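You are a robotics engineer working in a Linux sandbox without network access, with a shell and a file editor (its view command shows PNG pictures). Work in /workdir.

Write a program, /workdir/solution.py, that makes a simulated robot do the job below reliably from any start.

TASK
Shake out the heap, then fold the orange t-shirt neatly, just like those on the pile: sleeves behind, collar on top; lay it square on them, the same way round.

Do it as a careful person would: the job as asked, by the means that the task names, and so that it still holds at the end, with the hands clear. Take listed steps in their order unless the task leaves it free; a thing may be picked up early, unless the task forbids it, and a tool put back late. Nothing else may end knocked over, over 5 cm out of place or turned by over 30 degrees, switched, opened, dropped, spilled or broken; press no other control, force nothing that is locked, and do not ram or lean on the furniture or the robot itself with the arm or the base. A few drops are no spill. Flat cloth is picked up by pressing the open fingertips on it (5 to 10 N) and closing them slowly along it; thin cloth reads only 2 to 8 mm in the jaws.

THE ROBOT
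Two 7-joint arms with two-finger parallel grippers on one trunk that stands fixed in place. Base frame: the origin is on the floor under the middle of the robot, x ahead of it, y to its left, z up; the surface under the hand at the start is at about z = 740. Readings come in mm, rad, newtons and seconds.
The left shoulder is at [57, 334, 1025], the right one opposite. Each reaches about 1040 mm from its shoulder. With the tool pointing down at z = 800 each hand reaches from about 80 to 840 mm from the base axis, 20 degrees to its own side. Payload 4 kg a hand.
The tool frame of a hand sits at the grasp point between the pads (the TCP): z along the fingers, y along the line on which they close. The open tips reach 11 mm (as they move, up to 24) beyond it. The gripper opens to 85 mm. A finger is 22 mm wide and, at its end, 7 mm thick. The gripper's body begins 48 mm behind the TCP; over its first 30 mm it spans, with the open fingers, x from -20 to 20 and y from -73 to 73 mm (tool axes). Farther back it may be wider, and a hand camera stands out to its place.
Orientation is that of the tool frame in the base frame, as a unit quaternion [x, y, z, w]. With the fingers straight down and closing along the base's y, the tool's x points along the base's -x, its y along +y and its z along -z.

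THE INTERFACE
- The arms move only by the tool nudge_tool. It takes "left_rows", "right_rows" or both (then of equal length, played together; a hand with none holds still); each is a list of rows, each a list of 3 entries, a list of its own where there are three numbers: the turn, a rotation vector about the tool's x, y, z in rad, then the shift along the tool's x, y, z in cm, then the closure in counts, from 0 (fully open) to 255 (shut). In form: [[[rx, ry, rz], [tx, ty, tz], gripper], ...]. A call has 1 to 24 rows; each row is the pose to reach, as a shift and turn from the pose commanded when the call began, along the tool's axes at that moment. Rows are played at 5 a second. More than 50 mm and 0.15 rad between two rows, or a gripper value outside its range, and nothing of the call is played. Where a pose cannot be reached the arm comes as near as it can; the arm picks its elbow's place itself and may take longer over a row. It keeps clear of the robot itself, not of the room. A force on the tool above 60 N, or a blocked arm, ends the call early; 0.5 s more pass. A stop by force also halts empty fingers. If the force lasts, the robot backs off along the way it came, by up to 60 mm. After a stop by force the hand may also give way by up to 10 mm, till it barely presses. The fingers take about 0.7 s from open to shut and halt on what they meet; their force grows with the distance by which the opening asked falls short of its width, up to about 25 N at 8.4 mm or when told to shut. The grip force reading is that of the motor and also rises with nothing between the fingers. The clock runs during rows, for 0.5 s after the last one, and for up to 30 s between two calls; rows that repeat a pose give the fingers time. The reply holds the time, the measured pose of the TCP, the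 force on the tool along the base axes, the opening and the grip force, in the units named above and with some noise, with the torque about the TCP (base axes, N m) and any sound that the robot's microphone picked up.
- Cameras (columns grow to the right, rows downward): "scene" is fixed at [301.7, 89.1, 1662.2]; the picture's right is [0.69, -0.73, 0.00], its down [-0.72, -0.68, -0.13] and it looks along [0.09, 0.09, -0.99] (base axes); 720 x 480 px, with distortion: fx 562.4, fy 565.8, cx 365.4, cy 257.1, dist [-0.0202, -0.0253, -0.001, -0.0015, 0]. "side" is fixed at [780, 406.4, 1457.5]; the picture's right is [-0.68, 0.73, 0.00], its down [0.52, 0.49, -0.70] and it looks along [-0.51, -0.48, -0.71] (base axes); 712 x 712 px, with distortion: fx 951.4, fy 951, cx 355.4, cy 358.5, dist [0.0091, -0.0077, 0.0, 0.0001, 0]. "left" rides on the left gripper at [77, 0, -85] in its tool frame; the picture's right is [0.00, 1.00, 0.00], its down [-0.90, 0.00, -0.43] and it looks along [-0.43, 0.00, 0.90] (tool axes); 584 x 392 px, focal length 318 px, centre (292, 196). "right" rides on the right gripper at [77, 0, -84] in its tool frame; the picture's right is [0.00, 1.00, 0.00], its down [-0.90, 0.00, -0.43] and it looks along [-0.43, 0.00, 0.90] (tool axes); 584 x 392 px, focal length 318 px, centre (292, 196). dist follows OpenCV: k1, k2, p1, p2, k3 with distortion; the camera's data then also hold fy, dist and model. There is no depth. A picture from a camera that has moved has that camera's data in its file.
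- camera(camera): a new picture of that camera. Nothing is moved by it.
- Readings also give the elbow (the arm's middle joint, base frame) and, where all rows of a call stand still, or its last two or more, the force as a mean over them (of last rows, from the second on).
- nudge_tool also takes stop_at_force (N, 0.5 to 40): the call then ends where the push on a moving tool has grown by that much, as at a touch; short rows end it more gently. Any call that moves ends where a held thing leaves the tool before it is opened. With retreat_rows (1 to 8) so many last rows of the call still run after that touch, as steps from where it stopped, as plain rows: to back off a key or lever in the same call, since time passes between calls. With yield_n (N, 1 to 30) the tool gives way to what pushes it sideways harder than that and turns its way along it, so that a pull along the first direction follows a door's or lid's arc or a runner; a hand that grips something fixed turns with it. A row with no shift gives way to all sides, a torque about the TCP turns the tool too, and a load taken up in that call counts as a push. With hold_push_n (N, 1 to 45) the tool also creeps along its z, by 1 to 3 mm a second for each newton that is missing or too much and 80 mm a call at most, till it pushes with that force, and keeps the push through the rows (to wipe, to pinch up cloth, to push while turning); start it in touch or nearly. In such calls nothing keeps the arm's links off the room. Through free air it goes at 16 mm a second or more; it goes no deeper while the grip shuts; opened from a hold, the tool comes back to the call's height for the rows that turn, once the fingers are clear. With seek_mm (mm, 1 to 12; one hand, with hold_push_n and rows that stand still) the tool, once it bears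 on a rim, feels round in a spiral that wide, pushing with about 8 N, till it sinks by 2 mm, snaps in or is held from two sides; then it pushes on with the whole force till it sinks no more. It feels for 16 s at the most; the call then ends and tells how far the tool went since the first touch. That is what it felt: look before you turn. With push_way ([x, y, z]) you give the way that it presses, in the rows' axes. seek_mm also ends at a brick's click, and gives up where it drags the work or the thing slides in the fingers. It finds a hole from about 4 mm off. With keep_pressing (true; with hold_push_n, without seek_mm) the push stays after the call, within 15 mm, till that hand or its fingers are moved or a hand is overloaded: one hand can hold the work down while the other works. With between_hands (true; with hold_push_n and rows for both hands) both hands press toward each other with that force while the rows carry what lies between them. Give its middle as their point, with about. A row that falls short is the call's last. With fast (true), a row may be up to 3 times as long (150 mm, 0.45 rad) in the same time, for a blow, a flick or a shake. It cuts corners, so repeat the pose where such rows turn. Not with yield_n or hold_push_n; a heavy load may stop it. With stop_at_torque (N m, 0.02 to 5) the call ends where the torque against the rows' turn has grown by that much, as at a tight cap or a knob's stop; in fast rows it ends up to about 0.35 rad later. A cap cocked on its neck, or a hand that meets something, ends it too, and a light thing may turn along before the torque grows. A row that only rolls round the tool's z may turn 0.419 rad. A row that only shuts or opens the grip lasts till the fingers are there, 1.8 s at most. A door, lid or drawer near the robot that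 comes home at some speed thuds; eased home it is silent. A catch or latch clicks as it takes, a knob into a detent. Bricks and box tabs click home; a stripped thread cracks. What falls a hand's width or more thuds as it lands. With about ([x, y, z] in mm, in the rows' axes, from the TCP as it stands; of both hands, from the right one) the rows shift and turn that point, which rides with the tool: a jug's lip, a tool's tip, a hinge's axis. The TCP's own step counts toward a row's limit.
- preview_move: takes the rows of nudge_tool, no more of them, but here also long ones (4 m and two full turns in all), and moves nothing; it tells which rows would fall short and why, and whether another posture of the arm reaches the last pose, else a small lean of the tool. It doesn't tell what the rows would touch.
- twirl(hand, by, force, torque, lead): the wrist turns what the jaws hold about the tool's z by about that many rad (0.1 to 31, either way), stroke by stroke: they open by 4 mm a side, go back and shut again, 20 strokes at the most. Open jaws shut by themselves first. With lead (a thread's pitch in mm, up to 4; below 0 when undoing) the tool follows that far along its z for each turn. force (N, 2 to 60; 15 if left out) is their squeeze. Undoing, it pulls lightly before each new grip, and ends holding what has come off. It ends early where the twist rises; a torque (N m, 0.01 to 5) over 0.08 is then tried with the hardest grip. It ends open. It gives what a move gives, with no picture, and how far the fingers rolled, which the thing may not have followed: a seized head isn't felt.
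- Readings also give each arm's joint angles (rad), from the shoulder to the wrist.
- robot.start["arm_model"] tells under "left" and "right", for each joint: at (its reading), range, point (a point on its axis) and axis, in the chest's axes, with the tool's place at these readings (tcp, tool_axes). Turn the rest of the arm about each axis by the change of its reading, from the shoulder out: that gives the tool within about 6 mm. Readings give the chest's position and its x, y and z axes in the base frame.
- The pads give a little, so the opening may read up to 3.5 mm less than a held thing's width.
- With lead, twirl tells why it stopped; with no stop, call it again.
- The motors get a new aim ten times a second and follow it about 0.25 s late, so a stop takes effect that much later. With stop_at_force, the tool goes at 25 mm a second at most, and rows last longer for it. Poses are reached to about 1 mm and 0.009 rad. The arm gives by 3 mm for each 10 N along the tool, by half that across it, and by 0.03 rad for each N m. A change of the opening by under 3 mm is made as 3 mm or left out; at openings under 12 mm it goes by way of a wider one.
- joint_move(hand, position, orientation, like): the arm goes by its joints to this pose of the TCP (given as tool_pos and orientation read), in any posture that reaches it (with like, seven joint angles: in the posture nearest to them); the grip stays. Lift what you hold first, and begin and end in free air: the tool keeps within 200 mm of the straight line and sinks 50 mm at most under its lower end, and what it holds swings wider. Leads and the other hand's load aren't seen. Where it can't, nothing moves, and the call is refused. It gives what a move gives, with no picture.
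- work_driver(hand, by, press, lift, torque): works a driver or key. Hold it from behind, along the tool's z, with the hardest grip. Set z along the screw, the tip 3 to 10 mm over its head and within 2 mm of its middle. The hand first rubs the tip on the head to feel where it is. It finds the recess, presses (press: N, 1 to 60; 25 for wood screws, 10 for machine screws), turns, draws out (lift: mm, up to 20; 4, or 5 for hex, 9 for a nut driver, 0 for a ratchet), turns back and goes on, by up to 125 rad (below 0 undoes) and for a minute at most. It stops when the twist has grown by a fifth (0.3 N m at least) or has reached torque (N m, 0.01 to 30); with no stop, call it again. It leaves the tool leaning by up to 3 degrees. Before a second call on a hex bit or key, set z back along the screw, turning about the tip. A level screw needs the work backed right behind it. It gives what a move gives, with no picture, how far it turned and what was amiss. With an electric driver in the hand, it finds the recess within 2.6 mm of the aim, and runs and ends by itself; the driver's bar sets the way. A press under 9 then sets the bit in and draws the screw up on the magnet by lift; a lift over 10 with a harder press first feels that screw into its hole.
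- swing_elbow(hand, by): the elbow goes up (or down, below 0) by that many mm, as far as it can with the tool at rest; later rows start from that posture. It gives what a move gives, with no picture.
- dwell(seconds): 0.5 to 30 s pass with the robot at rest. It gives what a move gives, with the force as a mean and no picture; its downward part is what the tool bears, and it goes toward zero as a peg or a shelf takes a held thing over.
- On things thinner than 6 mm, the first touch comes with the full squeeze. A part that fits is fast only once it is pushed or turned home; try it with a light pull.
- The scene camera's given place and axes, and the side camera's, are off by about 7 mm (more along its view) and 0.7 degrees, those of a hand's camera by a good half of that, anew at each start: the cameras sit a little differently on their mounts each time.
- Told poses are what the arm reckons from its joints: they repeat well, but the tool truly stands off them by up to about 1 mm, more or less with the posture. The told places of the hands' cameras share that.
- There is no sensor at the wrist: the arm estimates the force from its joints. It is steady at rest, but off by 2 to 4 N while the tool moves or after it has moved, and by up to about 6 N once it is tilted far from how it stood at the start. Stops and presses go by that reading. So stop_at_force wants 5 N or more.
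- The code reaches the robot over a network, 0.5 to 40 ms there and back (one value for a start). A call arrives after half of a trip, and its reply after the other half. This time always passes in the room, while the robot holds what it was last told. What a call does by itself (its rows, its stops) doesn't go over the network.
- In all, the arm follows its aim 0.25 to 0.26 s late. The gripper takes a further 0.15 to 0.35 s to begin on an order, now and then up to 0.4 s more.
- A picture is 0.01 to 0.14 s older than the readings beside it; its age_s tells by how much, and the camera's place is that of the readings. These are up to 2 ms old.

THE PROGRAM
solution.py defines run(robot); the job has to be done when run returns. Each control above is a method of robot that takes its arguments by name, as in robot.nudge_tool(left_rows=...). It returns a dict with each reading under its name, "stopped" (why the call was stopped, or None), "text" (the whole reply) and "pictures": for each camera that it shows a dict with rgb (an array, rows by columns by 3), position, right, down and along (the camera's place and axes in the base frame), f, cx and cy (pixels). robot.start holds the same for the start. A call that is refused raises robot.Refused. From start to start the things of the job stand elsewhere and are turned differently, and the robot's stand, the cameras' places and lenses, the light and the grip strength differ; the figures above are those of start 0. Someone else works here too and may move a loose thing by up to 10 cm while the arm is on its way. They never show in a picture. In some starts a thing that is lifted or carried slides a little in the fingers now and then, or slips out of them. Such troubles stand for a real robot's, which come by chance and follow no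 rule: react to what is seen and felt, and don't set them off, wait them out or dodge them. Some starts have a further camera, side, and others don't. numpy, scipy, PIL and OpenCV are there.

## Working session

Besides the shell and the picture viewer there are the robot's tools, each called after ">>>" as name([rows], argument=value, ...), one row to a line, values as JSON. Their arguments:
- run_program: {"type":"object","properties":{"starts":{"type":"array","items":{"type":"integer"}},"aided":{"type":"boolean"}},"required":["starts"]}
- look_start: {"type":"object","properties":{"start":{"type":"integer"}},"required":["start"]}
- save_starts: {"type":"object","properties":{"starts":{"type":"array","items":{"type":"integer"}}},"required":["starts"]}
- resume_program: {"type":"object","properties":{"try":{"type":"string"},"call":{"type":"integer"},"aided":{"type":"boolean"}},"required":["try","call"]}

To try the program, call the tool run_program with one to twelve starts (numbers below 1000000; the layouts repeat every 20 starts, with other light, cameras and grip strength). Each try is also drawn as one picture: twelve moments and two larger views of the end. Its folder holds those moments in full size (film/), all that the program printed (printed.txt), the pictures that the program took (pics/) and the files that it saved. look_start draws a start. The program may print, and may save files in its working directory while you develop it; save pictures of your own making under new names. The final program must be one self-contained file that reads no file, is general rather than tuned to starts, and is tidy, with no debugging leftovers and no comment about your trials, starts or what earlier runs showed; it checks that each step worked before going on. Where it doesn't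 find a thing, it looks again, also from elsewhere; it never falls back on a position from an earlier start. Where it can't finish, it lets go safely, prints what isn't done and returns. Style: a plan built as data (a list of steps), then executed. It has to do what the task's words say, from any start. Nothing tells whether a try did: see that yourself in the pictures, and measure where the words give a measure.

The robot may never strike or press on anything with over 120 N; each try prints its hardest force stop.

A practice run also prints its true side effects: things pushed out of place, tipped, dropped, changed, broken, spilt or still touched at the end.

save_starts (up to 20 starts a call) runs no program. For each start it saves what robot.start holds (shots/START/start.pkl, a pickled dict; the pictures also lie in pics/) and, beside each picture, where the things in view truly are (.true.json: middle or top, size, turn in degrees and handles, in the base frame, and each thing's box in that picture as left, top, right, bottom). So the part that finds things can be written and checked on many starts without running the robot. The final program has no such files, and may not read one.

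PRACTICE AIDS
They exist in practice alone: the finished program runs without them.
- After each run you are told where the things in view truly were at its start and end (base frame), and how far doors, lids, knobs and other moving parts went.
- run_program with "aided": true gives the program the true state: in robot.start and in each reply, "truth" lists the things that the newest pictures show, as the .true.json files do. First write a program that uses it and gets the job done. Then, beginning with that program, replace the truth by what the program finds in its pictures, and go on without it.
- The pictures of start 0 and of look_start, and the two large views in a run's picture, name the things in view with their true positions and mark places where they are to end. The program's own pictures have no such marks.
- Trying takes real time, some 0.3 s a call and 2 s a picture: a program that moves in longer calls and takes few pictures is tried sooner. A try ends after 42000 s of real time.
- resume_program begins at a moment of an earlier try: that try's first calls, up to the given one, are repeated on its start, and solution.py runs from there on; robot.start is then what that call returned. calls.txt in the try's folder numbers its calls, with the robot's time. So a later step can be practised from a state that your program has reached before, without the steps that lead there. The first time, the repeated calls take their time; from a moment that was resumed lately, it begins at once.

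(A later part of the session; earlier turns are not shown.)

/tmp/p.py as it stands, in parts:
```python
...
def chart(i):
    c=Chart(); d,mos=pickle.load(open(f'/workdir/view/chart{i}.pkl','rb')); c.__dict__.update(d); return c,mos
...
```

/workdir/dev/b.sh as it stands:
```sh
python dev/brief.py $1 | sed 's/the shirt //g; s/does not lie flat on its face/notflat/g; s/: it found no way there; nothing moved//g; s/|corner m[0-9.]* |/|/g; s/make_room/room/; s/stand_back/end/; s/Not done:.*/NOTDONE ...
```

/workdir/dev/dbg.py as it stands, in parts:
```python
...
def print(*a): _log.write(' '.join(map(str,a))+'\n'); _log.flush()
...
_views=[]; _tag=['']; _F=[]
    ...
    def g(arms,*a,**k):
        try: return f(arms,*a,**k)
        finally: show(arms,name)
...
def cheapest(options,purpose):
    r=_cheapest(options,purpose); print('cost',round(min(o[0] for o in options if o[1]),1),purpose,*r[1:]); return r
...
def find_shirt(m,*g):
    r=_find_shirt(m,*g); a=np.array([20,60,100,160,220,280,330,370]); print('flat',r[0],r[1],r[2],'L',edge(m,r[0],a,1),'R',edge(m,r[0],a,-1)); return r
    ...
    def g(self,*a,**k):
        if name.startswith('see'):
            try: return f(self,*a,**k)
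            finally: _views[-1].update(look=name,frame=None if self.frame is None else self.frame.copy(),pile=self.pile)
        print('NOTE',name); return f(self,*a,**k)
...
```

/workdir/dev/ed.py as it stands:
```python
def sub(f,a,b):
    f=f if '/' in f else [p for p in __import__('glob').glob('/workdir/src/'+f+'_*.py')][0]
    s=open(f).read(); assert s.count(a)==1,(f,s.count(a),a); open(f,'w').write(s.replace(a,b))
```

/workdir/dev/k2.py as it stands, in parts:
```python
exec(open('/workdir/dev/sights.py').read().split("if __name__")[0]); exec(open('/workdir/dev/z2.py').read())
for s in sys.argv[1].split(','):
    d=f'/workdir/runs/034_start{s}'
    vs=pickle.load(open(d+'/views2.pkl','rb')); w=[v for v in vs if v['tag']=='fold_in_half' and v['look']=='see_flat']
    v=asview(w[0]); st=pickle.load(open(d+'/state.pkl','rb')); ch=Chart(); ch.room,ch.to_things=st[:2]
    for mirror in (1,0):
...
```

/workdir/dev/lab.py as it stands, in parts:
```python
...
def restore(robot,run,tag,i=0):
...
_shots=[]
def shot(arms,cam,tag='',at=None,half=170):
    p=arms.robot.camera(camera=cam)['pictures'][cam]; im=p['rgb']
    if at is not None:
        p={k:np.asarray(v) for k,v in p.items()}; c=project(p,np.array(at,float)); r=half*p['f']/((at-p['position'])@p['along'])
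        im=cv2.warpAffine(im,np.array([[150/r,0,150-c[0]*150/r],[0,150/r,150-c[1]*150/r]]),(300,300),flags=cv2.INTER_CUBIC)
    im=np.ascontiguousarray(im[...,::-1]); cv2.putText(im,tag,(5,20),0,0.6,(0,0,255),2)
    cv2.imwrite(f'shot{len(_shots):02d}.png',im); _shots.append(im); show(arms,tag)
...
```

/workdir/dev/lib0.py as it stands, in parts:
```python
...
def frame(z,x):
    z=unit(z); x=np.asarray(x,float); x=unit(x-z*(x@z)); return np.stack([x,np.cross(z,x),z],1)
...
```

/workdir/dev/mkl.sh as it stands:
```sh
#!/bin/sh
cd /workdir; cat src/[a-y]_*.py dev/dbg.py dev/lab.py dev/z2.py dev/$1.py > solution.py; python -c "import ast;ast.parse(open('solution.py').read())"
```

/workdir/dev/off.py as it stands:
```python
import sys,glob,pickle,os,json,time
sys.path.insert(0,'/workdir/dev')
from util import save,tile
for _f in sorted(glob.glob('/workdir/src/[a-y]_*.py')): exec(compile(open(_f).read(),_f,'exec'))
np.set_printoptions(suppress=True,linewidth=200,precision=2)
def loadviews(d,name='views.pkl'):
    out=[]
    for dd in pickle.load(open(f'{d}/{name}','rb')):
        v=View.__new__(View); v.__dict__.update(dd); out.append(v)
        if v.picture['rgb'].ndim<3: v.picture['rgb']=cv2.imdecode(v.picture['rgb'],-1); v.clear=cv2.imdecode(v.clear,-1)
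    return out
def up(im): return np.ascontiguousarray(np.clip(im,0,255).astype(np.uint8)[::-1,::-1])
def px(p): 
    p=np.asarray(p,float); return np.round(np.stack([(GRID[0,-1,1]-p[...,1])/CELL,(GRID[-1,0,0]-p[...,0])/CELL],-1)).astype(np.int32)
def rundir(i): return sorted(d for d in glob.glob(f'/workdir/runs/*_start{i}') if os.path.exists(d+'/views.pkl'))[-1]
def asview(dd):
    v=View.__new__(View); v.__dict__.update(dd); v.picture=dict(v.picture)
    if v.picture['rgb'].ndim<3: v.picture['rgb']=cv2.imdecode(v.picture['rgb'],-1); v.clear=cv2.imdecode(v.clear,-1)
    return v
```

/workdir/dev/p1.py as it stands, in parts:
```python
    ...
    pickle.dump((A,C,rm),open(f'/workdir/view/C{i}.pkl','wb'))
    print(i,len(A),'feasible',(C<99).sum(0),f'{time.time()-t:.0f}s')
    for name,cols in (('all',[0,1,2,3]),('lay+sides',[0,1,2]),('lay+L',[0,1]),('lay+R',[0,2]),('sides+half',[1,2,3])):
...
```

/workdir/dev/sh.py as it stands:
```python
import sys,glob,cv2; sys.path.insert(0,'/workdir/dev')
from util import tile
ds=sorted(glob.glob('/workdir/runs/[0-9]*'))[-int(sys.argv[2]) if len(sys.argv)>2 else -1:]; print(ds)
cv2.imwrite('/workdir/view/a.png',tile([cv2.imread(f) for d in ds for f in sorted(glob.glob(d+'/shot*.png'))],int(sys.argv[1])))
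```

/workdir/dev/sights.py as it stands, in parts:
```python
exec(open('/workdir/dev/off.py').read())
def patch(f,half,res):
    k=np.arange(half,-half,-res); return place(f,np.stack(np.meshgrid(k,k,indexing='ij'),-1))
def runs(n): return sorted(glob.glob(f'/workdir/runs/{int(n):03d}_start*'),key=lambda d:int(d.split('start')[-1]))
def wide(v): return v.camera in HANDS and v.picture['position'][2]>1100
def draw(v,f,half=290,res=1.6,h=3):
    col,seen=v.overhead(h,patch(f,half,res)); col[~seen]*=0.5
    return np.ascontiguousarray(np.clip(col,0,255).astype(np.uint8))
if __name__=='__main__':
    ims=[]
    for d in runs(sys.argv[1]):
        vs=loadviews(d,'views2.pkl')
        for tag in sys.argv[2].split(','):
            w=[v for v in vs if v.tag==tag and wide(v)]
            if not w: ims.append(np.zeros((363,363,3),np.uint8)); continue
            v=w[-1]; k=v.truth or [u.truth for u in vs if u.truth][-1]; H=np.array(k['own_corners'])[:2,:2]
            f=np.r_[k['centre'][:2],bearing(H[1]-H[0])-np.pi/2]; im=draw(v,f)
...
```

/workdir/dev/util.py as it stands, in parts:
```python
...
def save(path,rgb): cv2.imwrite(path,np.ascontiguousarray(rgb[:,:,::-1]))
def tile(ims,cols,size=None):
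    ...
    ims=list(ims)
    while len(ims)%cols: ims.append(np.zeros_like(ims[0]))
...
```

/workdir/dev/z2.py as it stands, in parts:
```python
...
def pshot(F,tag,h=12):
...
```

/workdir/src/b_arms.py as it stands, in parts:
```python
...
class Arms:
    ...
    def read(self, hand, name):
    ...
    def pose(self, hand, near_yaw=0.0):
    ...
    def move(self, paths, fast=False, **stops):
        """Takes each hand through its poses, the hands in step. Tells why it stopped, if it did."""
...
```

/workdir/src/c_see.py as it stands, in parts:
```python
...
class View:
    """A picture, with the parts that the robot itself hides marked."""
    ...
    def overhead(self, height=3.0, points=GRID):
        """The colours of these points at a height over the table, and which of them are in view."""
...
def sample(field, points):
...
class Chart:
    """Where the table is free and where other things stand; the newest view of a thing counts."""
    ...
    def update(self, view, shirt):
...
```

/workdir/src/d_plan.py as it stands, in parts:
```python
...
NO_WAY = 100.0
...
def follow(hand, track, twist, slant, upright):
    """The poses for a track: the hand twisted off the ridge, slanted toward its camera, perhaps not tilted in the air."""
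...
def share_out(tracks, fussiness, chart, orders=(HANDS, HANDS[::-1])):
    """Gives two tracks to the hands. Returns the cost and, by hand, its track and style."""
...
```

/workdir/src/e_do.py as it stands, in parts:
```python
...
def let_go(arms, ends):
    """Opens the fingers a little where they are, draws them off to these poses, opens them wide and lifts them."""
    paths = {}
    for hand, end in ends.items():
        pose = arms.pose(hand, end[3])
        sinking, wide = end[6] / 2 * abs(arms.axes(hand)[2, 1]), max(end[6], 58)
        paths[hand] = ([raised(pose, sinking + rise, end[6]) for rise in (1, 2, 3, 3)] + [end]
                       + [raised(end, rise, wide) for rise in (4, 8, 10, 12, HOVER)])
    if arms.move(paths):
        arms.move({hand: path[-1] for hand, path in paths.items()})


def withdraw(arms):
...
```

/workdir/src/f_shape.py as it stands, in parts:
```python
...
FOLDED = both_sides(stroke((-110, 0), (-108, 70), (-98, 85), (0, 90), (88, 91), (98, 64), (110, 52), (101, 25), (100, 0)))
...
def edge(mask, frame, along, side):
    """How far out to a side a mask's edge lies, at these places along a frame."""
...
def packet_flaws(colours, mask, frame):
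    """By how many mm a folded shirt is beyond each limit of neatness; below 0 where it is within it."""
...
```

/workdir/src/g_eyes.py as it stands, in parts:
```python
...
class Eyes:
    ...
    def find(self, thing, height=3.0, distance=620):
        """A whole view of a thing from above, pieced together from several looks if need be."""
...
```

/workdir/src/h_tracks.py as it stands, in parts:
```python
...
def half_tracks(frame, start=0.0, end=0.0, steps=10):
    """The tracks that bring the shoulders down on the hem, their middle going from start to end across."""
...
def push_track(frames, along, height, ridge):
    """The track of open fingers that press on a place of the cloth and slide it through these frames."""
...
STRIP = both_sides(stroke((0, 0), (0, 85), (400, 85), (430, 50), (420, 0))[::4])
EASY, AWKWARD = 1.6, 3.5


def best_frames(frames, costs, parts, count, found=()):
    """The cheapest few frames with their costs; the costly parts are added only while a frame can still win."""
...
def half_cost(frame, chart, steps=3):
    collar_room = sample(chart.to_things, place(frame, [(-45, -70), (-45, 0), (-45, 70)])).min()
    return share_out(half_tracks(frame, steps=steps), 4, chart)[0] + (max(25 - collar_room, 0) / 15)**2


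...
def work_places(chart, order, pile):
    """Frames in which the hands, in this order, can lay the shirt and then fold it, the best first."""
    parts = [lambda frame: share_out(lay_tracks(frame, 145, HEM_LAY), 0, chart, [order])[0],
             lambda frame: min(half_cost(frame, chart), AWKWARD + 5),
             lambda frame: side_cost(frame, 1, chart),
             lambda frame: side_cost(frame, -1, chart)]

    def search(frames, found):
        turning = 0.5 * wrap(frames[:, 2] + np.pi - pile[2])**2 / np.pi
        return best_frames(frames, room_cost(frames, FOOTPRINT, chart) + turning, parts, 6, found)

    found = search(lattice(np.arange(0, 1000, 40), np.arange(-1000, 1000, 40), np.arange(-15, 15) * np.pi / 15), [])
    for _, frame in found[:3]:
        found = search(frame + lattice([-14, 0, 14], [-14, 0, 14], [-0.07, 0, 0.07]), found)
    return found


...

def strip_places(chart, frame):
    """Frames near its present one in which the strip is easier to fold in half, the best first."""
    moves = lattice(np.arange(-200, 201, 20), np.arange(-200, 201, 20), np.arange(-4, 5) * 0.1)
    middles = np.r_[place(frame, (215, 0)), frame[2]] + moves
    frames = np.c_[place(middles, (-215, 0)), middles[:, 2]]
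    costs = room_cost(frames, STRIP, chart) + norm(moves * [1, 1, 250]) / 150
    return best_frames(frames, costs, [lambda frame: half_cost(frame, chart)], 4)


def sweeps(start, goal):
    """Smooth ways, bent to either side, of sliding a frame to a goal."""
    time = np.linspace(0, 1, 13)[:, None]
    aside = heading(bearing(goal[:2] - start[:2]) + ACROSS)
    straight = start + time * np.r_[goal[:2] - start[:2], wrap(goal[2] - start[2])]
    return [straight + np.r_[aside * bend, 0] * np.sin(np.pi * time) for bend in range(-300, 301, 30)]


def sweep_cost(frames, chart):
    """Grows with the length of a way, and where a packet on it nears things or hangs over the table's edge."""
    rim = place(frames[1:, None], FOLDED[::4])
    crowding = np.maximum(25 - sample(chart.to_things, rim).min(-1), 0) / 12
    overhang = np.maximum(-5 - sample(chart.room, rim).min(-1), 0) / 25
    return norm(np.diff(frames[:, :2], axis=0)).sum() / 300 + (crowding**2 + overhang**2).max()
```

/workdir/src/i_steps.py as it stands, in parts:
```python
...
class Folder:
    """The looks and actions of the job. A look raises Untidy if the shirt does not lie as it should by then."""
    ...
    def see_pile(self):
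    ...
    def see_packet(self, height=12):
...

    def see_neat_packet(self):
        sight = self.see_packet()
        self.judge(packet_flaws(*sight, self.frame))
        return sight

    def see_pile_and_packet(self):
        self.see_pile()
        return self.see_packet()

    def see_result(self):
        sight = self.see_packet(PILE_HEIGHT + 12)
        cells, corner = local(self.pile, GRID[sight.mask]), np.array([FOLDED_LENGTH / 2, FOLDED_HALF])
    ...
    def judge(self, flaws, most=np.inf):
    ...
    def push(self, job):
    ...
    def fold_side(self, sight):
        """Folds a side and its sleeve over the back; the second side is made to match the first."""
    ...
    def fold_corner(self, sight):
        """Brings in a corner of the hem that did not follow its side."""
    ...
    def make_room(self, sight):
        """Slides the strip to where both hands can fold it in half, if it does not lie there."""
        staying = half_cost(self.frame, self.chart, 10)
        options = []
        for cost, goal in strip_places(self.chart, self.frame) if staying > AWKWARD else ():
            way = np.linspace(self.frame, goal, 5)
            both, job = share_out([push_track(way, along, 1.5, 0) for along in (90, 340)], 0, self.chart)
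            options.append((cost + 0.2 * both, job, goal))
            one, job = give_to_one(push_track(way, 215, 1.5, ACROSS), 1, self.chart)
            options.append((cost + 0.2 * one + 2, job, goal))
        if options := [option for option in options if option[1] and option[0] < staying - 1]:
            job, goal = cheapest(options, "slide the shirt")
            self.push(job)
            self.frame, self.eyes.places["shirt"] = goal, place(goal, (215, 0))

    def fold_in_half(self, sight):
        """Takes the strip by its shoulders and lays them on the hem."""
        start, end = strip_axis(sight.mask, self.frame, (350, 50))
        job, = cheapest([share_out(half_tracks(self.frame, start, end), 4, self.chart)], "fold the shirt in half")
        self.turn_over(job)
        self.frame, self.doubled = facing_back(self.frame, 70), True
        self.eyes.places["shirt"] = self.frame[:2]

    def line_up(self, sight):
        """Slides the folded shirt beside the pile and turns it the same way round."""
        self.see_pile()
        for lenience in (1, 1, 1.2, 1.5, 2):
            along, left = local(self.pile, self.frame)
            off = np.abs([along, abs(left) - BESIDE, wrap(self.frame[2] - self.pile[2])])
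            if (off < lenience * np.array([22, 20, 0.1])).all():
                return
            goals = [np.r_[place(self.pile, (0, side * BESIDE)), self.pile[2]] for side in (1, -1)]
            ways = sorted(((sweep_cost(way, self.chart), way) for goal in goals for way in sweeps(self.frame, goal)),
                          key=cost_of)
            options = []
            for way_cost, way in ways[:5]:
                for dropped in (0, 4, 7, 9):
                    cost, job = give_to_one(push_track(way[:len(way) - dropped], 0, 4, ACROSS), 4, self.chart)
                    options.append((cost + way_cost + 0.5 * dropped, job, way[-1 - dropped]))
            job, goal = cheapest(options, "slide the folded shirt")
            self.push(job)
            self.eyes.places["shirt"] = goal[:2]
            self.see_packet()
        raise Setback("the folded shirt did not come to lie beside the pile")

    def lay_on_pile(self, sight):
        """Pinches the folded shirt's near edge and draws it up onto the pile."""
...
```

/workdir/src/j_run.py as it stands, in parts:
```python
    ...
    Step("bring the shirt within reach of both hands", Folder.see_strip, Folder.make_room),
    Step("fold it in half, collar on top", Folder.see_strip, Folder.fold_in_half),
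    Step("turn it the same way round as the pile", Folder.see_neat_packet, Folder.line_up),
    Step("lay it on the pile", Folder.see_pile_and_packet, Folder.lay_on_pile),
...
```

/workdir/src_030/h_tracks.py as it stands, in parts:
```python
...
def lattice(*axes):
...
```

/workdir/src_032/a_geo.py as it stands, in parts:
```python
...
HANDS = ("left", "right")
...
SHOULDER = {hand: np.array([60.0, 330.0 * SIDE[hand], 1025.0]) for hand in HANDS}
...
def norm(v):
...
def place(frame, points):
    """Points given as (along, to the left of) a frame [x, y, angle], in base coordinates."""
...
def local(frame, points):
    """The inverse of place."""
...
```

View /workdir/view/a.png

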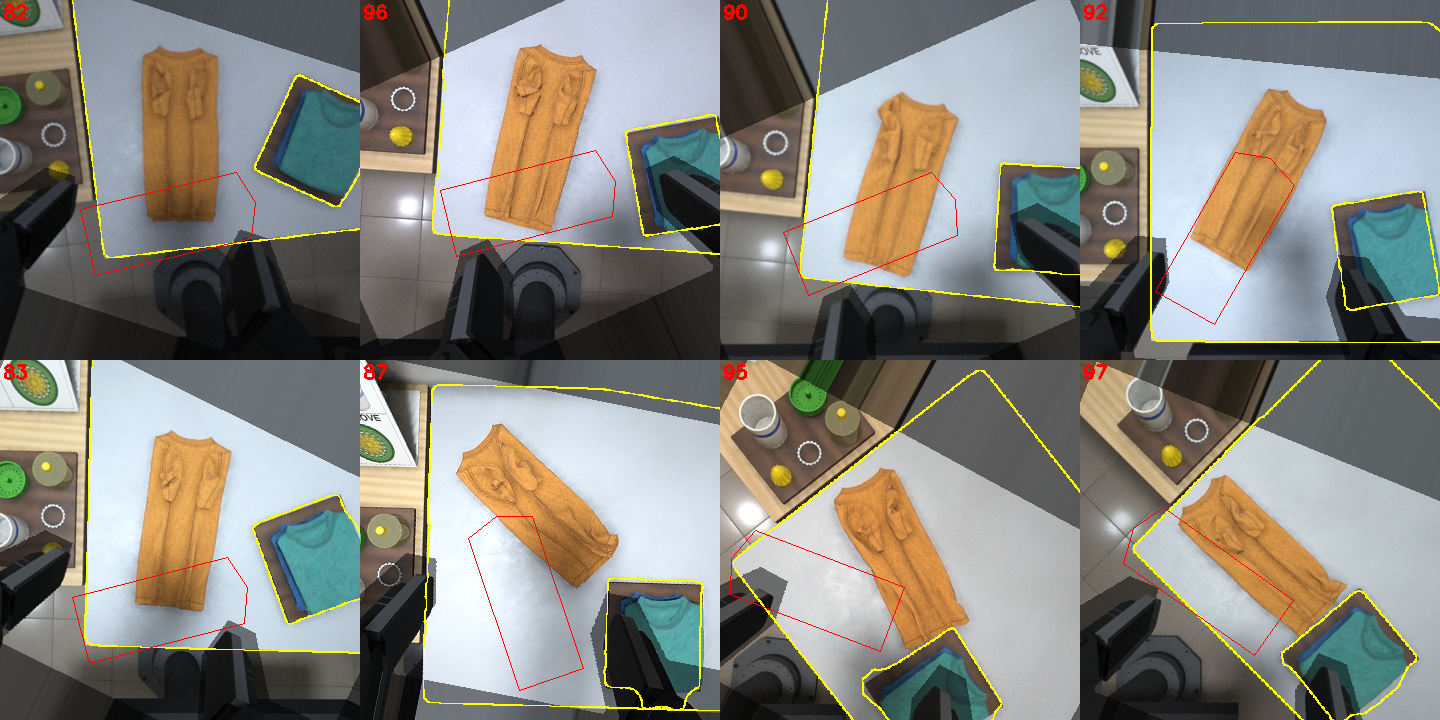

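```bash
cd /workdir && cp -r src src_034 && cat dev/ed.py && cat > /tmp/e.py <<'E'
exec(open('dev/ed.py').read())
s=open('src/h_tracks.py').read()
a=s.index('def strip_places'); b=s.index('def sweeps')
s=s[:a]+s[b:]
a=s.index('def sweep_cost')
s=s[:a]+'''def sweep_cost(way, outline, chart):
    """Grows with the length of a way, and where an outline on it nears things or hangs over the table's edge."""
    rim = place(way[..., None, :], outline)
    crowding = np.maximum(25 - sample(chart.to_things, rim).min(-1), 0) / 12
    overhang = np.maximum(-5 - sample(chart.room, rim).min(-1), 0) / 25
    return norm(np.diff(way[..., :2], axis=-2)).sum(-1) / 300 + (crowding**2 + overhang**2)[..., 1:].max(-1)


def strip_sweep(start, goal):
    """The frames through which the strip slides to a goal, turning about its middle."""
    way = np.linspace(start, goal, 5, axis=-2)
    way[..., :2] = np.linspace(place(start, STRIP_MIDDLE), place(goal, STRIP_MIDDLE), 5, axis=-2)
    way[..., :2] = place(way, -STRIP_MIDDLE)
    return way


def strip_places(chart, frame):
    """Frames to which the strip can slide and in which it is easy to fold in half, the best first."""
    def search(frames, found):
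        costs = sweep_cost(strip_sweep(frame, frames), STRIP, chart) + 0.4 * np.abs(frames[:, 2] - frame[2])
        far = np.maximum(*(norm(place(frames, (400, 0)) - SHOULDER[hand][:2]) for hand in HANDS))
        return best_frames(frames, costs + NO_WAY * (far > 1000), [lambda goal: half_cost(goal, chart)], 6, found)

    found = search(frame + lattice(*[np.arange(-320, 321, 40)] * 2, np.arange(-7, 8) * 0.2), [])
    for _, goal in found[:3]:
        found = search(goal + NUDGES, found)
    return found
'''
open('src/h_tracks.py','w').write(s)
sub('h','''EASY, AWKWARD = 1.6, 3.5
''','''STRIP_MIDDLE = np.array([215.0, 0.0])
NUDGES = lattice([-14, 0, 14], [-14, 0, 14], [-0.07, 0, 0.07])
EASY, AWKWARD = 1.6, 3.0
''')
sub('h','frame + lattice([-14, 0, 14], [-14, 0, 14], [-0.07, 0, 0.07])','frame + NUDGES')
sub('h','share_out(half_tracks(frame, steps=steps), 4, chart)','share_out(half_tracks(frame, steps=steps), 10, chart)')
sub('i','half_tracks(self.frame, start, end), 4,','half_tracks(self.frame, start, end), 10,')
sub('i','way = np.linspace(self.frame, goal, 5)','way = strip_sweep(self.frame, goal)')
sub('i','place(goal, (215, 0))','place(goal, STRIP_MIDDLE)')
E
python /tmp/e.py; cat > dev/k3.py <<'E'
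exec(open('/workdir/dev/sights.py').read().split("if __name__")[0])
ims=[]
for s in sys.argv[1].split(','):
    d=sorted(g for g in glob.glob(f'/workdir/runs/03[34]_start{s}'))[-1]
    vs=pickle.load(open(d+'/views2.pkl','rb')); w=[v for v in vs if v['tag']=='make_room' and v['look']=='see_flat']
    v=asview(w[0]); st=pickle.load(open(d+'/state.pkl','rb')); ch=Chart(); ch.room,ch.to_things=st[:2]; fr=v.frame
    t=time.time(); B=strip_places(ch,fr); g=B[0][1]
    c,job=share_out(half_tracks(g),10,ch); way=strip_sweep(fr,g)
    print(s,round(half_cost(fr,ch,10),1),fr.round(2),'->',g.round(2),round(B[0][0],1),round(c,1),sample(ch.room,place(g,STRIP)).min().round(),f'{time.time()-t:.0f}s',*[f"{h[0]} {st_[:3]} lean {norm(follow(h,t[1],*st_[:3])[4:6]):.2f}" for h,(t,st_) in job.items()],'push',round(share_out([push_track(way, along, 1.5, 0) for along in (90, 340)], 0, ch)[0],1))
    f=np.r_[600,place(fr,(215,0))[1],0]; half=450; N=360; k=N/2/half; im=np.ascontiguousarray(draw(v,f,half,2*half/N,0)[:N,:N])
    R=sample(ch.room,patch(f,half,2*half/N))[:N,:N]; im[np.abs(R)<3]=(255,255,0)
    cv2.polylines(im,[(N/2-local(f,place(g,[(0,85),(400,85),(430,0),(400,-85),(0,-85)]))[:,::-1]*k).astype(np.int32)],True,(255,0,0),1)
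    cv2.putText(im,s,(3,18),0,0.6,(255,0,0),2); ims.append(im)
save('/workdir/view/a.png',tile(ims,4))
E
python dev/k3.py 82,96,90,92,83,87,95,97
```

```text
def sub(f,a,b):
    f=f if '/' in f else [p for p in __import__('glob').glob('/workdir/src/'+f+'_*.py')][0]
    s=open(f).read(); assert s.count(a)==1,(f,s.count(a),a); open(f,'w').write(s.replace(a,b))
82 18.2 [498.65 121.37   0.01] -> [418.65 267.37  -0.39] 7.2 5.8 -26.0 12s l [-0.52  0.    1.  ] lean 0.38 r [0.  0.3 0. ] lean 0.77 push 0.3
96 15.0 [497.81  14.61  -0.27] -> [551.81 174.61  -1.74] 6.5 1.9 -36.0 17s l [-3.14 -0.3   0.  ] lean 0.31 r [0. 0. 0.] lean 0.07 push 0.4
90 9.6 [384.95 -42.51  -0.29] -> [344.95  11.49  -0.09] 6.2 5.9 -2.0 21s l [-2.88  0.    1.  ] lean 0.33 r [-3.14 -0.3   1.  ] lean 0.30 push 0.0
92 3.5 [419.69 382.29  -0.52] -> [273.69 476.29  -0.52] 1.9 1.3 4.0 23s l [ 0.  -0.3  0. ] lean 0.31 r [0. 0. 1.] lean 0.26 push 0.3
83 13.3 [433.59  67.83  -0.12] -> [339.59  81.83  -0.19] 5.6 5.3 -4.0 16s l [-2.88  0.    1.  ] lean 0.32 r [-3.14 -0.3   1.  ] lean 0.30 push 0.1
87 8.1 [ 542.3  -608.54    0.78] -> [ 276.3  -462.54    0.38] 4.0 1.8 64.0 5s l [-3.14  0.    1.  ] lean 0.43 r [-3.14 -0.3   0.  ] lean 0.31 push 100.0
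95 118.5 [ 364.63 -698.63    0.45] -> [ 418.63 -604.63    1.32] 8.1 3.6 -50.0 2s l [-3.14  0.    0.  ] lean 0.07 r [-3.14 -0.3   0.  ] lean 0.31 push 100.0
97 120.2 [ 415.15 -675.3     0.8 ] -> [ 375.15 -569.3     1.  ] 7.5 1.8 -48.0 2s l [-3.14  0.    0.  ] lean 0.13 r [-3.14 -0.3   0.  ] lean 0.31 push 2.0
```

```bash
cd /workdir && cat > dev/k4.py <<'E'
exec(open('/workdir/dev/sights.py').read().split("if __name__")[0])
for s in sys.argv[1].split(','):
    d=sorted(g for g in glob.glob(f'/workdir/runs/03[34]_start{s}'))[-1]
    vs=pickle.load(open(d+'/views2.pkl','rb')); w=[v for v in vs if v['tag']=='make_room' and v['look']=='see_flat']
    v=asview(w[0]); st=pickle.load(open(d+'/state.pkl','rb')); ch=Chart(); ch.room,ch.to_things=st[:2]; fr=v.frame
    for ang in np.arange(-1.8,0.5,0.3):
        frames=fr*[1,1,0]+lattice(*[np.arange(-320, 321, 16)] * 2,[ang])
        costs = sweep_cost(strip_sweep(fr, frames), STRIP, ch)
        B=best_frames(frames,costs+100*(costs>6),[lambda g:half_cost(g,ch)],1)
        if not B: continue
        g=B[0][1]; c,job=share_out(half_tracks(g),10,ch)
        if not job: continue
        print(s,g.round(2),round(B[0][0],1),round(c,1),sample(ch.room,place(g,STRIP)).min().round(),sample(ch.to_things,place(g,STRIP)).min().round(),*[f"{h[0]} {st_[:3]} lean {norm(follow(h,t[1],*st_[:3])[4:6]):.2f}" for h,(t,st_) in job.items()])
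E
(python dev/k4.py 82 > /tmp/a1 &  python dev/k4.py 90 > /tmp/a2; wait; cat /tmp/a1 /tmp/a2)
```

```text
82 [466.65 329.37  -1.5 ] 8.9 2.0 -39.0 12.0 l [0.  0.3 0. ] lean 0.31 r [-3.14 -0.3   0.  ] lean 0.31
82 [434.65 345.37  -1.2 ] 7.4 1.7 -51.0 15.0 l [0. 0. 0.] lean 0.07 r [-3.14 -0.3   1.  ] lean 0.31
82 [418.65 329.37  -0.9 ] 9.3 4.6 -54.0 21.0 l [-0.26  0.    0.  ] lean 0.11 r [ 2.88 -0.3   1.  ] lean 0.29
82 [466.65 265.37  -0.6 ] 8.2 7.7 -4.0 24.0 l [-0.79  0.    1.  ] lean 0.41 r [0.  0.3 0. ] lean 0.59
82 [418.65 265.37  -0.3 ] 8.3 7.1 -25.0 25.0 l [-0.52  0.    1.  ] lean 0.41 r [-0.26  0.3   0.  ] lean 0.81
82 [402.65 233.37   0.  ] 11.9 11.1 -20.0 24.0 l [-0.52  0.    1.  ] lean 0.38 r [-0.52  0.3   0.  ] lean 1.07
82 [434.65  41.37   0.3 ] 10.6 10.1 -14.0 74.0 l [ 0.26 -0.3   1.  ] lean 0.29 r [-0.79  0.    0.  ] lean 0.83
90 [480.95 101.49  -1.8 ] 8.4 5.3 -6.0 14.0 l [-3.14  0.    0.  ] lean 0.07 r [0. 0. 1.] lean 0.07
90 [416.95 117.49  -1.5 ] 7.3 5.6 -22.0 25.0 l [-2.88 -0.3   1.  ] lean 0.30 r [0. 0. 0.] lean 0.07
90 [400.95 133.49  -1.2 ] 7.1 5.3 -29.0 18.0 l [-0.52  0.    0.  ] lean 0.31 r [-3.14 -0.3   0.  ] lean 0.31
90 [384.95 117.49  -0.9 ] 9.0 7.9 -25.0 28.0 l [-0.79  0.    1.  ] lean 0.36 r [ 2.88 -0.3   0.  ] lean 0.29
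90 [384.95  85.49  -0.6 ] 9.5 9.0 -11.0 29.0 l [-2.36  0.    1.  ] lean 0.61 r [-2.88 -0.3   1.  ] lean 0.33
90 [352.95  69.49  -0.3 ] 6.8 6.4 -10.0 29.0 l [-2.62  0.    1.  ] lean 0.38 r [-3.14 -0.3   1.  ] lean 0.31
90 [320.95 -74.51   0.  ] 6.7 6.0 -22.0 112.0 l [ 0.26 -0.3   1.  ] lean 0.29 r [-3.14  0.    1.  ] lean 0.07
90 [ 320.95 -250.51    0.3 ] 5.1 3.6 -22.0 18.0 l [-3.14  0.3   0.  ] lean 0.51 r [-3.14 -0.3   1.  ] lean 0.31
```

```bash
cd /workdir && cat > /tmp/e.py <<'E'
exec(open('dev/ed.py').read())
sub('i','''            ways = sorted(((sweep_cost(way, self.chart), way) for goal in goals for way in sweeps(self.frame, goal)),
                          key=cost_of)''','''            ways = sorted(((sweep_cost(way, FOLDED[::4], self.chart), way)
                           for goal in goals for way in sweeps(self.frame, goal)), key=cost_of)''')
E
python /tmp/e.py; cat >> dev/z2.py <<'E'
def fshot(F,tag):
    sight=F.eyes.find('shirt',5); F.frame,m,F.open_sides=find_shirt(sight.mask,F.frame,F.creases); v=View.__new__(View); v.__dict__.update(_views[-1]); k=np.linspace(250,-250,300)
    f=np.r_[place(F.frame,(215,0)),F.frame[2]]
    col,_=v.overhead(5,place(f,np.stack(np.meshgrid(k,k,indexing='ij'),-1))); im=np.ascontiguousarray(np.clip(col,0,255).astype(np.uint8)[...,::-1])
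    cv2.putText(im,f'{tag} {m:.1f}',(5,20),0,0.6,(0,0,255),2); cv2.imwrite(f'shot{len(_shots):02d}.png',im); _shots.append(im); return sight
def hshot(A,t,hands=HANDS):
    for h in hands: shot(A,h,h[0]+' '+t,A.pose(h)[:3],95)
_judge=lambda *a,**k: None
E
cat > dev/z1.py <<'E'
def _run(robot):
    F,sight=restore(robot,'034_start82','fold_in_half'); A=F.arms
    goal=np.array([450,335,-1.3]); way=strip_sweep(F.frame,goal)
    job,=cheapest([share_out([push_track(way, along, 1.5, 0) for along in (90, 340)], 0, F.chart)],'push')
    F.push(job); F.frame, F.eyes.places["shirt"] = goal, place(goal, STRIP_MIDDLE)
    sight=fshot(F,'pushed'); F.fold_in_half(sight); sight=pshot(F,'packet'); F.line_up(sight); sight=pshot(F,'lined')
    F.lay_on_pile(sight); pshot(F,'end',66)
E
sh dev/mkl.sh z1
```

```text
(no output)
```

>>> resume_program(try="034_start82", call=95, aided=true)

```text
start 82: the program ran to its end; ended at 441 s after 57 calls; force stops 0; side effects: none; picture: runs/038_start82/film.png
truly, at the start (base frame, mm): small orange t-shirt middle [651.0, 142.0, 772.0], its own corners (two of the hem, then the upper outer ends) [[729.0, 158.0, 741.0], [658.0, 140.0, 741.0], [589.0, 233.0, 741.0], [716.0, 74.0, 741.0]], the middle of its top edge [565.0, 154.0, 745.0], 21% lying open; squeezer cone middle [623.0, 419.0, 773.0], turned -83.0 degrees; squeezer beaker middle [655.0, 528.0, 787.0], turned -83.0 degrees; pip ring middle [710.0, 429.0, 759.0], turned -83.0 degrees; squeezer board middle [721.0, 487.0, 746.0], turned -83.0 degrees; squeezer cover middle [812.0, 438.0, 785.0], turned -83.0 degrees; squeezer strainer middle [779.0, 548.0, 765.0], turned -83.0 degrees; folded teal t-shirt middle [692.0, -222.0, 783.0], turned -113.0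 degrees; folded blue t-shirt middle [700.0, -218.0, 762.0], turned -116.0 degrees
truly, at the end (base frame, mm): small orange t-shirt middle [679.0, -215.0, 808.0], its own corners (two of the hem, then the upper outer ends) [[761.0, -197.0, 803.0], [728.0, -284.0, 800.0], [678.0, -277.0, 812.0], [701.0, -215.0, 804.0]], the middle of its top edge [775.0, -266.0, 797.0], 28% lying open; folded teal t-shirt middle [690.0, -217.0, 783.0], turned -114.0 degrees; folded blue t-shirt middle [698.0, -213.0, 762.0], turned -117.0 degrees; linen board middle [697.0, -215.0, 746.0], turned -116.0 degrees; squeezer cone middle [623.0, 419.0, 773.0], turned -83.0 degrees; squeezer beaker middle [655.0, 528.0, 787.0], turned -83.0 degrees
```

```bash
cd /workdir && python dev/sh.py 5 && cat $(ls -d runs/0* | tail -1)/log.txt | grep -v '^\[' | cut -c1-160
```

```text
['/workdir/runs/038_start82']
cost 0.3 push
JOB l [555. 193.] [0.   0.   0.   0.45] lean 0.00>0.00 r [787. 101.] [1.05 0.   0.   0.45] lean 0.32>0.00
flat [468.28 342.73  -1.32] 4.509117 [] L [67. 70. 72. 75. 78. 79. 83. 83.] R [ 97. 103. 111. 112. 109.  99. 100. 101.]
cost 4.3 fold the shirt in half
JOB l [625. -36.] [0.  0.3 0.  0.9] lean 0.31>0.46 r [497. -69.] [-3.14 -0.3   0.    0.45] lean 0.31>0.58
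   !move a hand fell short {'left': 111, 'right': 125}  [-3.06 -0.74 -2.35  2.14 -1.45  0.92  1.5 ] [ 1.21  1.12 -0.32  1.04  1.06  0.96  1.45]
   !move a hand fell short {'left': 73, 'right': 107}  [-3.01 -0.66 -2.28  2.12 -1.33  0.94  1.39] [ 1.21  1.09 -0.33  1.04  1.05  0.97  1.46]
   !move a hand fell short {'right': 418} fast [-0.1   1.22 -2.23  2.16  1.28  2.05  3.06]
NOTE packet [2, -27, -17, -12, -4, -15]
cost 5.9 slide the folded shirt [647.76  55.06   0.32]
JOB l [467. 265.] [-3.14  0.    0.    0.45] lean 0.00>0.00
cost 1.1 slide the folded shirt [801.73  48.13  -0.41]
JOB r [651.  59.] [-0.26  0.    0.    0.45] lean 0.27>0.54
NOTE lined [-14, -27, -19, -11, -17, -19]
cost 0.7 reach the pile
JOB r [762. -13.] [-3.14 -0.3   0.    0.45] lean 0.58>0.30
NOTE end [-14, -6, -27, -2, -18, -19]
```

View /workdir/view/a.png

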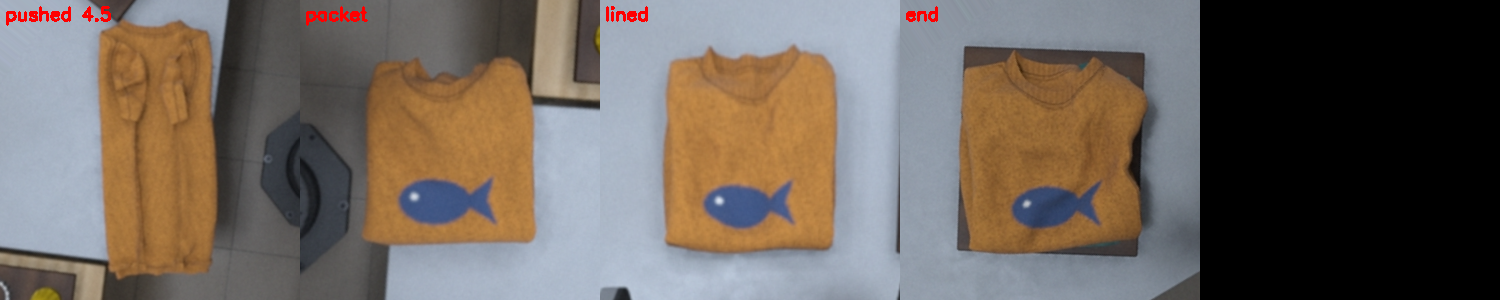

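```bash
cd /workdir && grep -n '' runs/038_start82/log.txt | sed -n 9,24p | cut -c1-200; tail -n +96 runs/038_start82/calls.txt | cut -c1-260 | sed -n 8,26p
```

```text
9:JOB l [625. -36.] [0.  0.3 0.  0.9] lean 0.31>0.46 r [497. -69.] [-3.14 -0.3   0.    0.45] lean 0.31>0.58
10:[ 55] approach t 326.1 l p[625 -36 853] F[1.0, 0.7, -1.3] w44.3 r p[496 -70 852] F[0.1, -0.8, 0.4] w43.7
11:[ 11] press t 327.6 l p[626 -42 753] F[-0.7, -1.4, 9.5] w45.9 r p[497 -69 745] F[1.3, -0.4, 3.4] w44.0
12:[ 47] pinch t 330.5 l p[620 -15 746] F[0.3, -2.0, 10.2] w4.0 r p[492 -46 747] F[2.6, -0.4, 6.9] w4.7
13:[ 98] carry t 335.9 l p[511 362 759] F[-0.4, 0.9, 0.5] w2.8 r p[387 324 759] F[1.1, -0.6, 2.7] w4.3
14:   !move a hand fell short {'left': 111, 'right': 125}  [-3.06 -0.74 -2.35  2.14 -1.45  0.92  1.5 ] [ 1.21  1.12 -0.32  1.04  1.06  0.96  1.45]
15:   !move a hand fell short {'left': 73, 'right': 107}  [-3.01 -0.66 -2.28  2.12 -1.33  0.94  1.39] [ 1.21  1.09 -0.33  1.04  1.05  0.97  1.46]
16:[ 39] let_go t 338.6 l p[504 390 821] F[0.9, 0.1, -0.1] w57.7 r p[379 345 795] F[0.9, -0.8, 2.0] w58.3
17:   !move a hand fell short {'right': 418} fast [-0.1   1.22 -2.23  2.16  1.28  2.05  3.06]
18:NOTE packet [2, -27, -17, -12, -4, -15]
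19:cost 5.9 slide the folded shirt [647.76  55.06   0.32]
20:JOB l [467. 265.] [-3.14  0.    0.    0.45] lean 0.00>0.00
21:[ 83] approach t 383.2 l p[467 265 854] F[-0.7, -0.6, 0.6] w76.0 r p[ 380 -429 1079] F[1.2, -1.1, 0.1] w85.2
22:[ 19] press t 384.7 l p[468 265 747] F[-0.6, 0.3, 9.6] w77.2 r p[ 380 -429 1079] F[1.6, -1.0, 0.1] w85.2
23:[ 79] carry t 388.4 l p[646  54 745] F[-1.7, 1.5, 8.2] w78.1 r p[ 380 -429 1079] F[1.8, -1.0, 0.2] w85.2
24:[ 48] let_go t 392.1 l p[648  56 895] F[0.8, 0.7, 0.5] w84.9 r p[ 380 -429 1079] F[2.0, -1.0, 0.2] w85.2
103 298.3 s nudge_tool
104 298.3 s camera
105 302.0 s nudge_tool
106 307.2 s nudge_tool
107 322.9 s joint_move
108 326.1 s nudge_tool
109 327.6 s nudge_tool
110 330.5 s nudge_tool
111 335.9 s nudge_tool
112 337.4 s nudge_tool
113 338.6 s nudge_tool
114 343.1 s nudge_tool
115 352.4 s joint_move
116 355.9 s nudge_tool
117 364.7 s joint_move
118 364.7 s camera
119 366.0 s nudge_tool
120 367.6 s nudge_tool
121 367.6 s camera
```

```bash
cd /workdir && N=250 python dev/pk.py 33,34 81,83,84,85,86,89,94,91,92,93,95,97,99 lay_on_pile,stand_back 7
```

```text
(no output)
```

View /workdir/view/a.png

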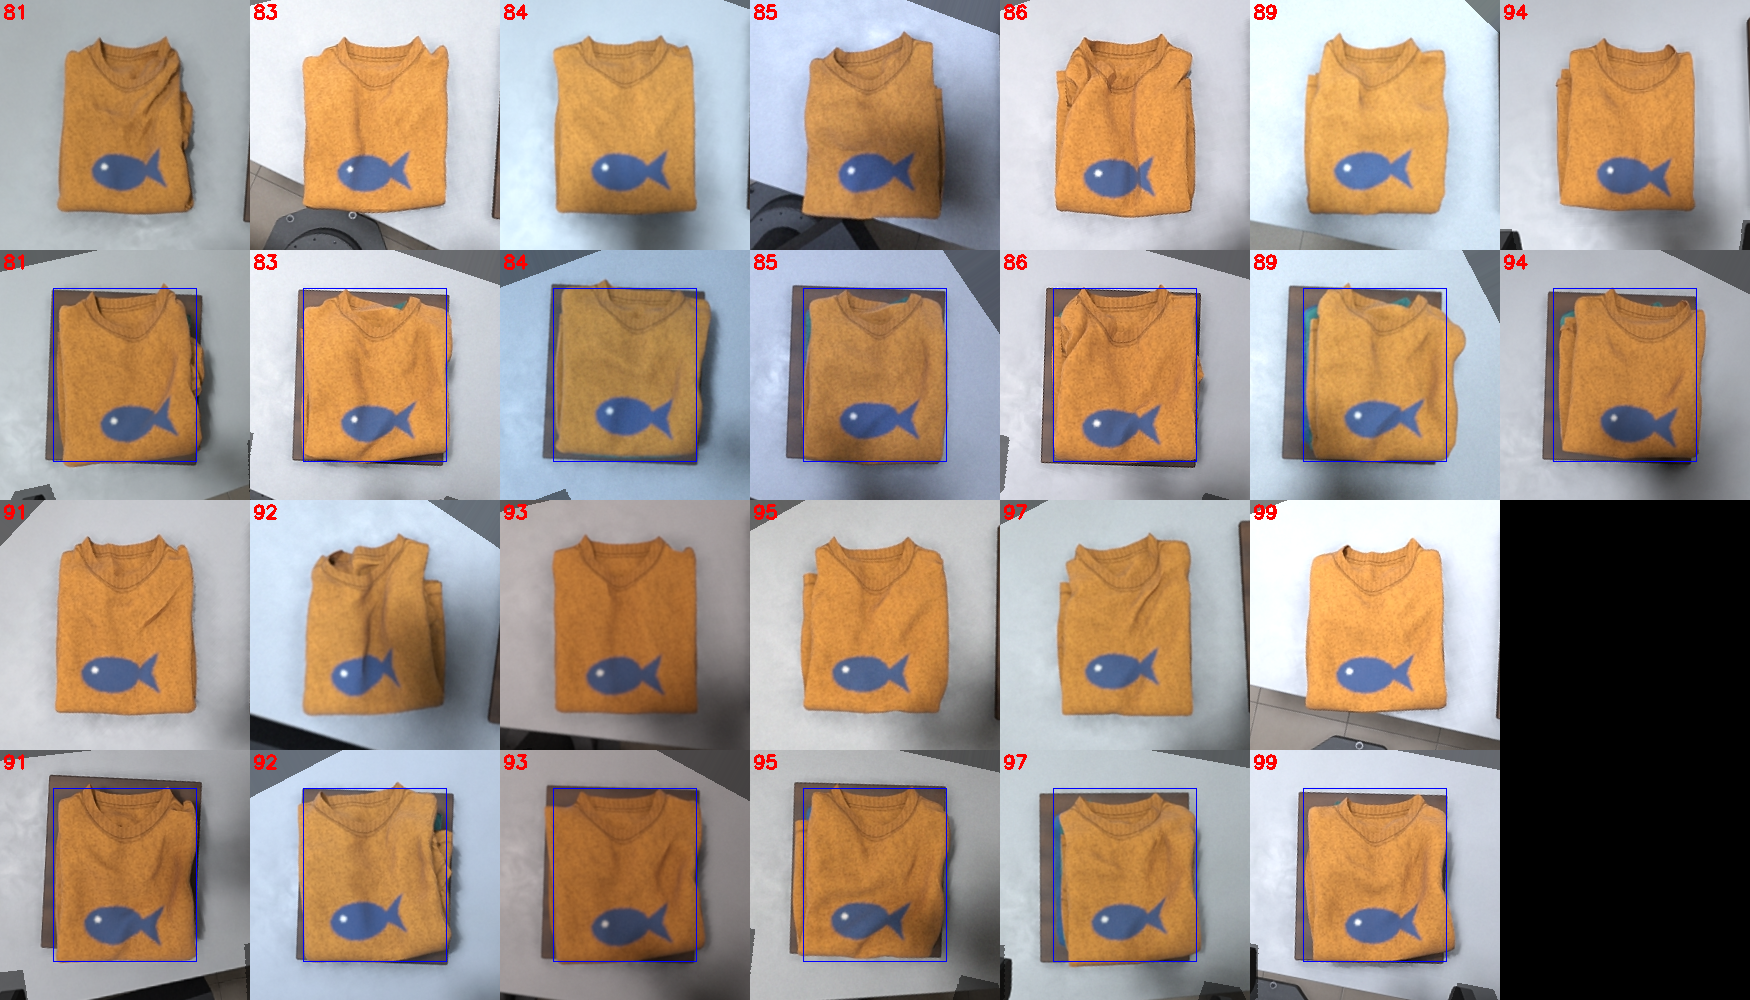

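```bash
cd /workdir && cat > /tmp/e.py <<'E'
exec(open('dev/ed.py').read())
sub('h','sample(chart.room, rim).min(-1), 0) / 25','sample(chart.room, rim).min(-1), 0) / 32')
sub('e','''    if arms.move(paths):
        arms.move({hand: path[-1] for hand, path in paths.items()})
''','''    if arms.move(paths):
        for hand, path in paths.items():
            arms.move({hand: path[-1]})
''')
sub('i','''    def see_neat_packet(self):
        sight = self.see_packet()
        self.judge(packet_flaws(*sight, self.frame))
        return sight

    def see_pile_and_packet(self):
        self.see_pile()
        return self.see_packet()
''','''    def see_pile_and_packet(self):
        self.see_pile()
        sight = self.see_packet()
        self.judge(packet_flaws(*sight, self.frame))
        return sight
''')
sub('j','Folder.see_neat_packet','Folder.see_packet')
sub('j','Folder.see_strip, Folder.fold_in_half','Folder.see_flat, Folder.fold_in_half')
E
python /tmp/e.py; N=300 python dev/pk.py 34 80,90,98,91,93,99 fold_side,fold_corner,make_room
```

```text
(no output)
```

View /workdir/view/a.png

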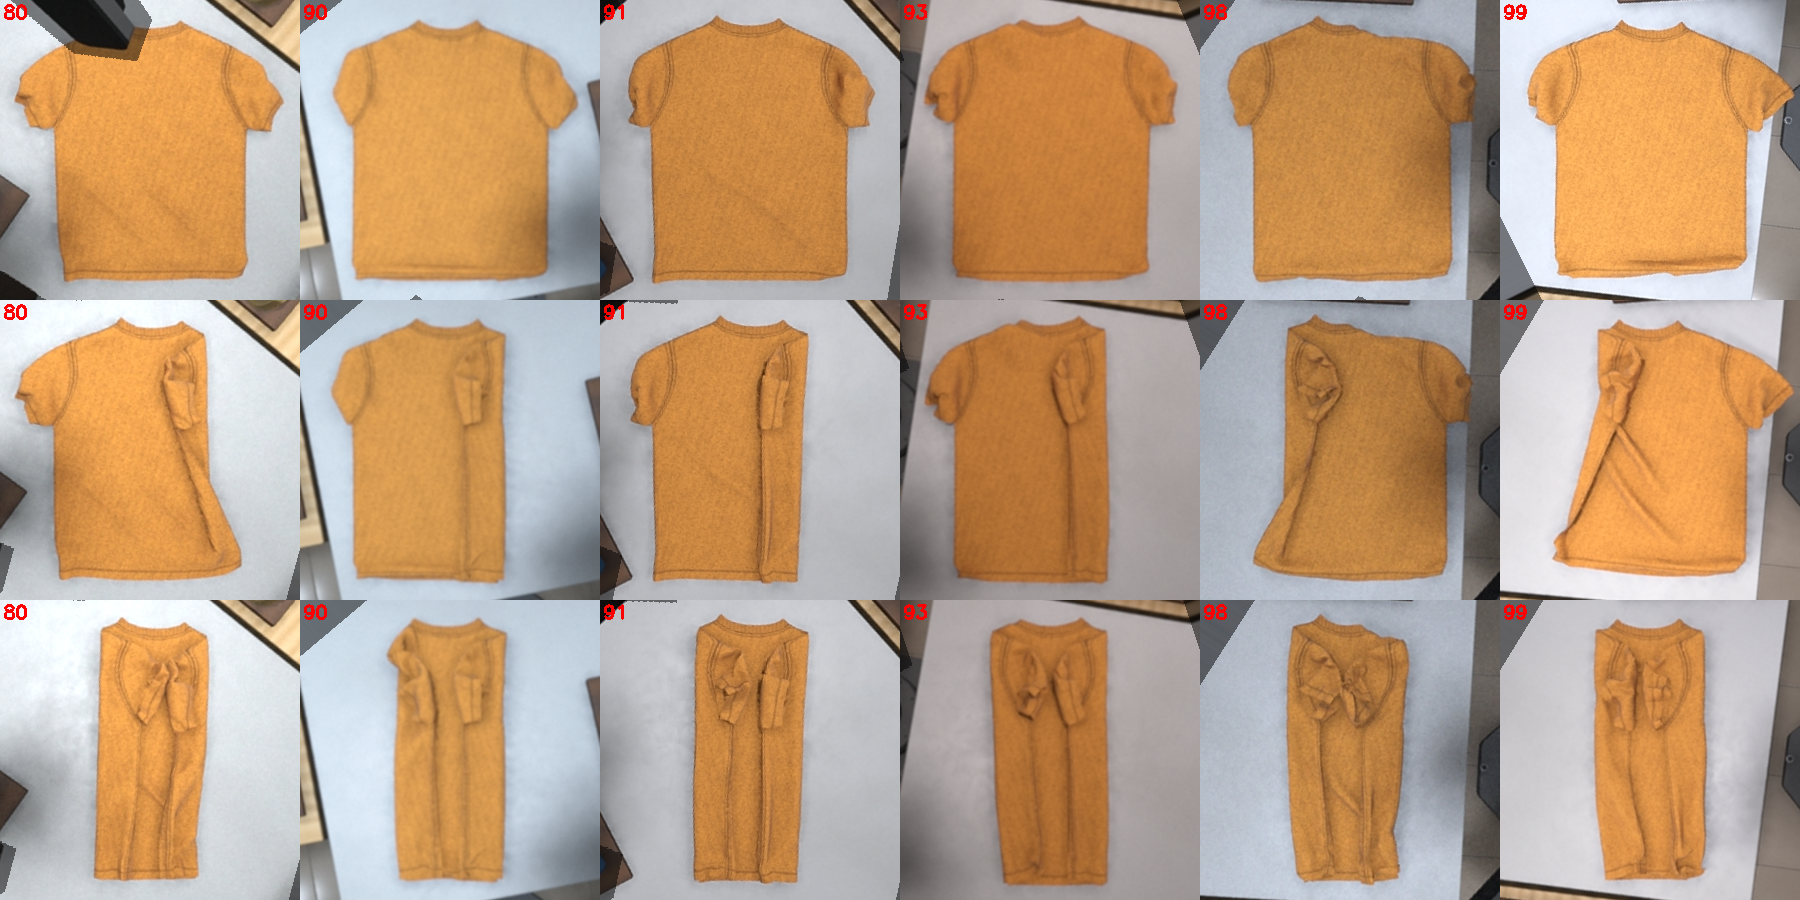

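```bash
cd /workdir && cat > dev/callof.py <<'E'
import sys,re
d='/workdir/runs/'+sys.argv[1]; L=open(d+'/log.txt').read().split('\n'); n=int(sys.argv[3]) if len(sys.argv)>3 else 0
i=[k for k,l in enumerate(L) if l.startswith('== '+sys.argv[2])][n]
t=float([re.search(r' t ([\d.]+)',l).group(1) for l in L[i:] if 'approach t' in l][0])
C=[l.split() for l in open(d+'/calls.txt') if l[0].isdigit()]
print([c for c in C if c[3]=='camera' and float(c[1])<t-0.05][-1])
E
python dev/callof.py 034_start80 fold_side; python dev/callof.py 034_start98 spread; python dev/callof.py 034_start98 fold_side; python dev/callof.py 034_start90 fold_side
cat > dev/z1.py <<'E'
SIDE_GRIPS=(22,300)
def _run(robot):
    F,sight=restore(robot,'034_start80','fold_side'); A=F.arms; F.open_sides=[1,-1]
    F.fold_side(sight); sight=fshot(F,'s1'); F.fold_corner(sight); sight=fshot(F,'c1'); F.fold_side(sight); sight=fshot(F,'s2')
E
sh dev/mkl.sh z1
```

```text
['64', '202.3', 's', 'camera']
['36', '100.1', 's', 'camera']
['51', '144.8', 's', 'camera']
['52', '164.6', 's', 'camera']
```

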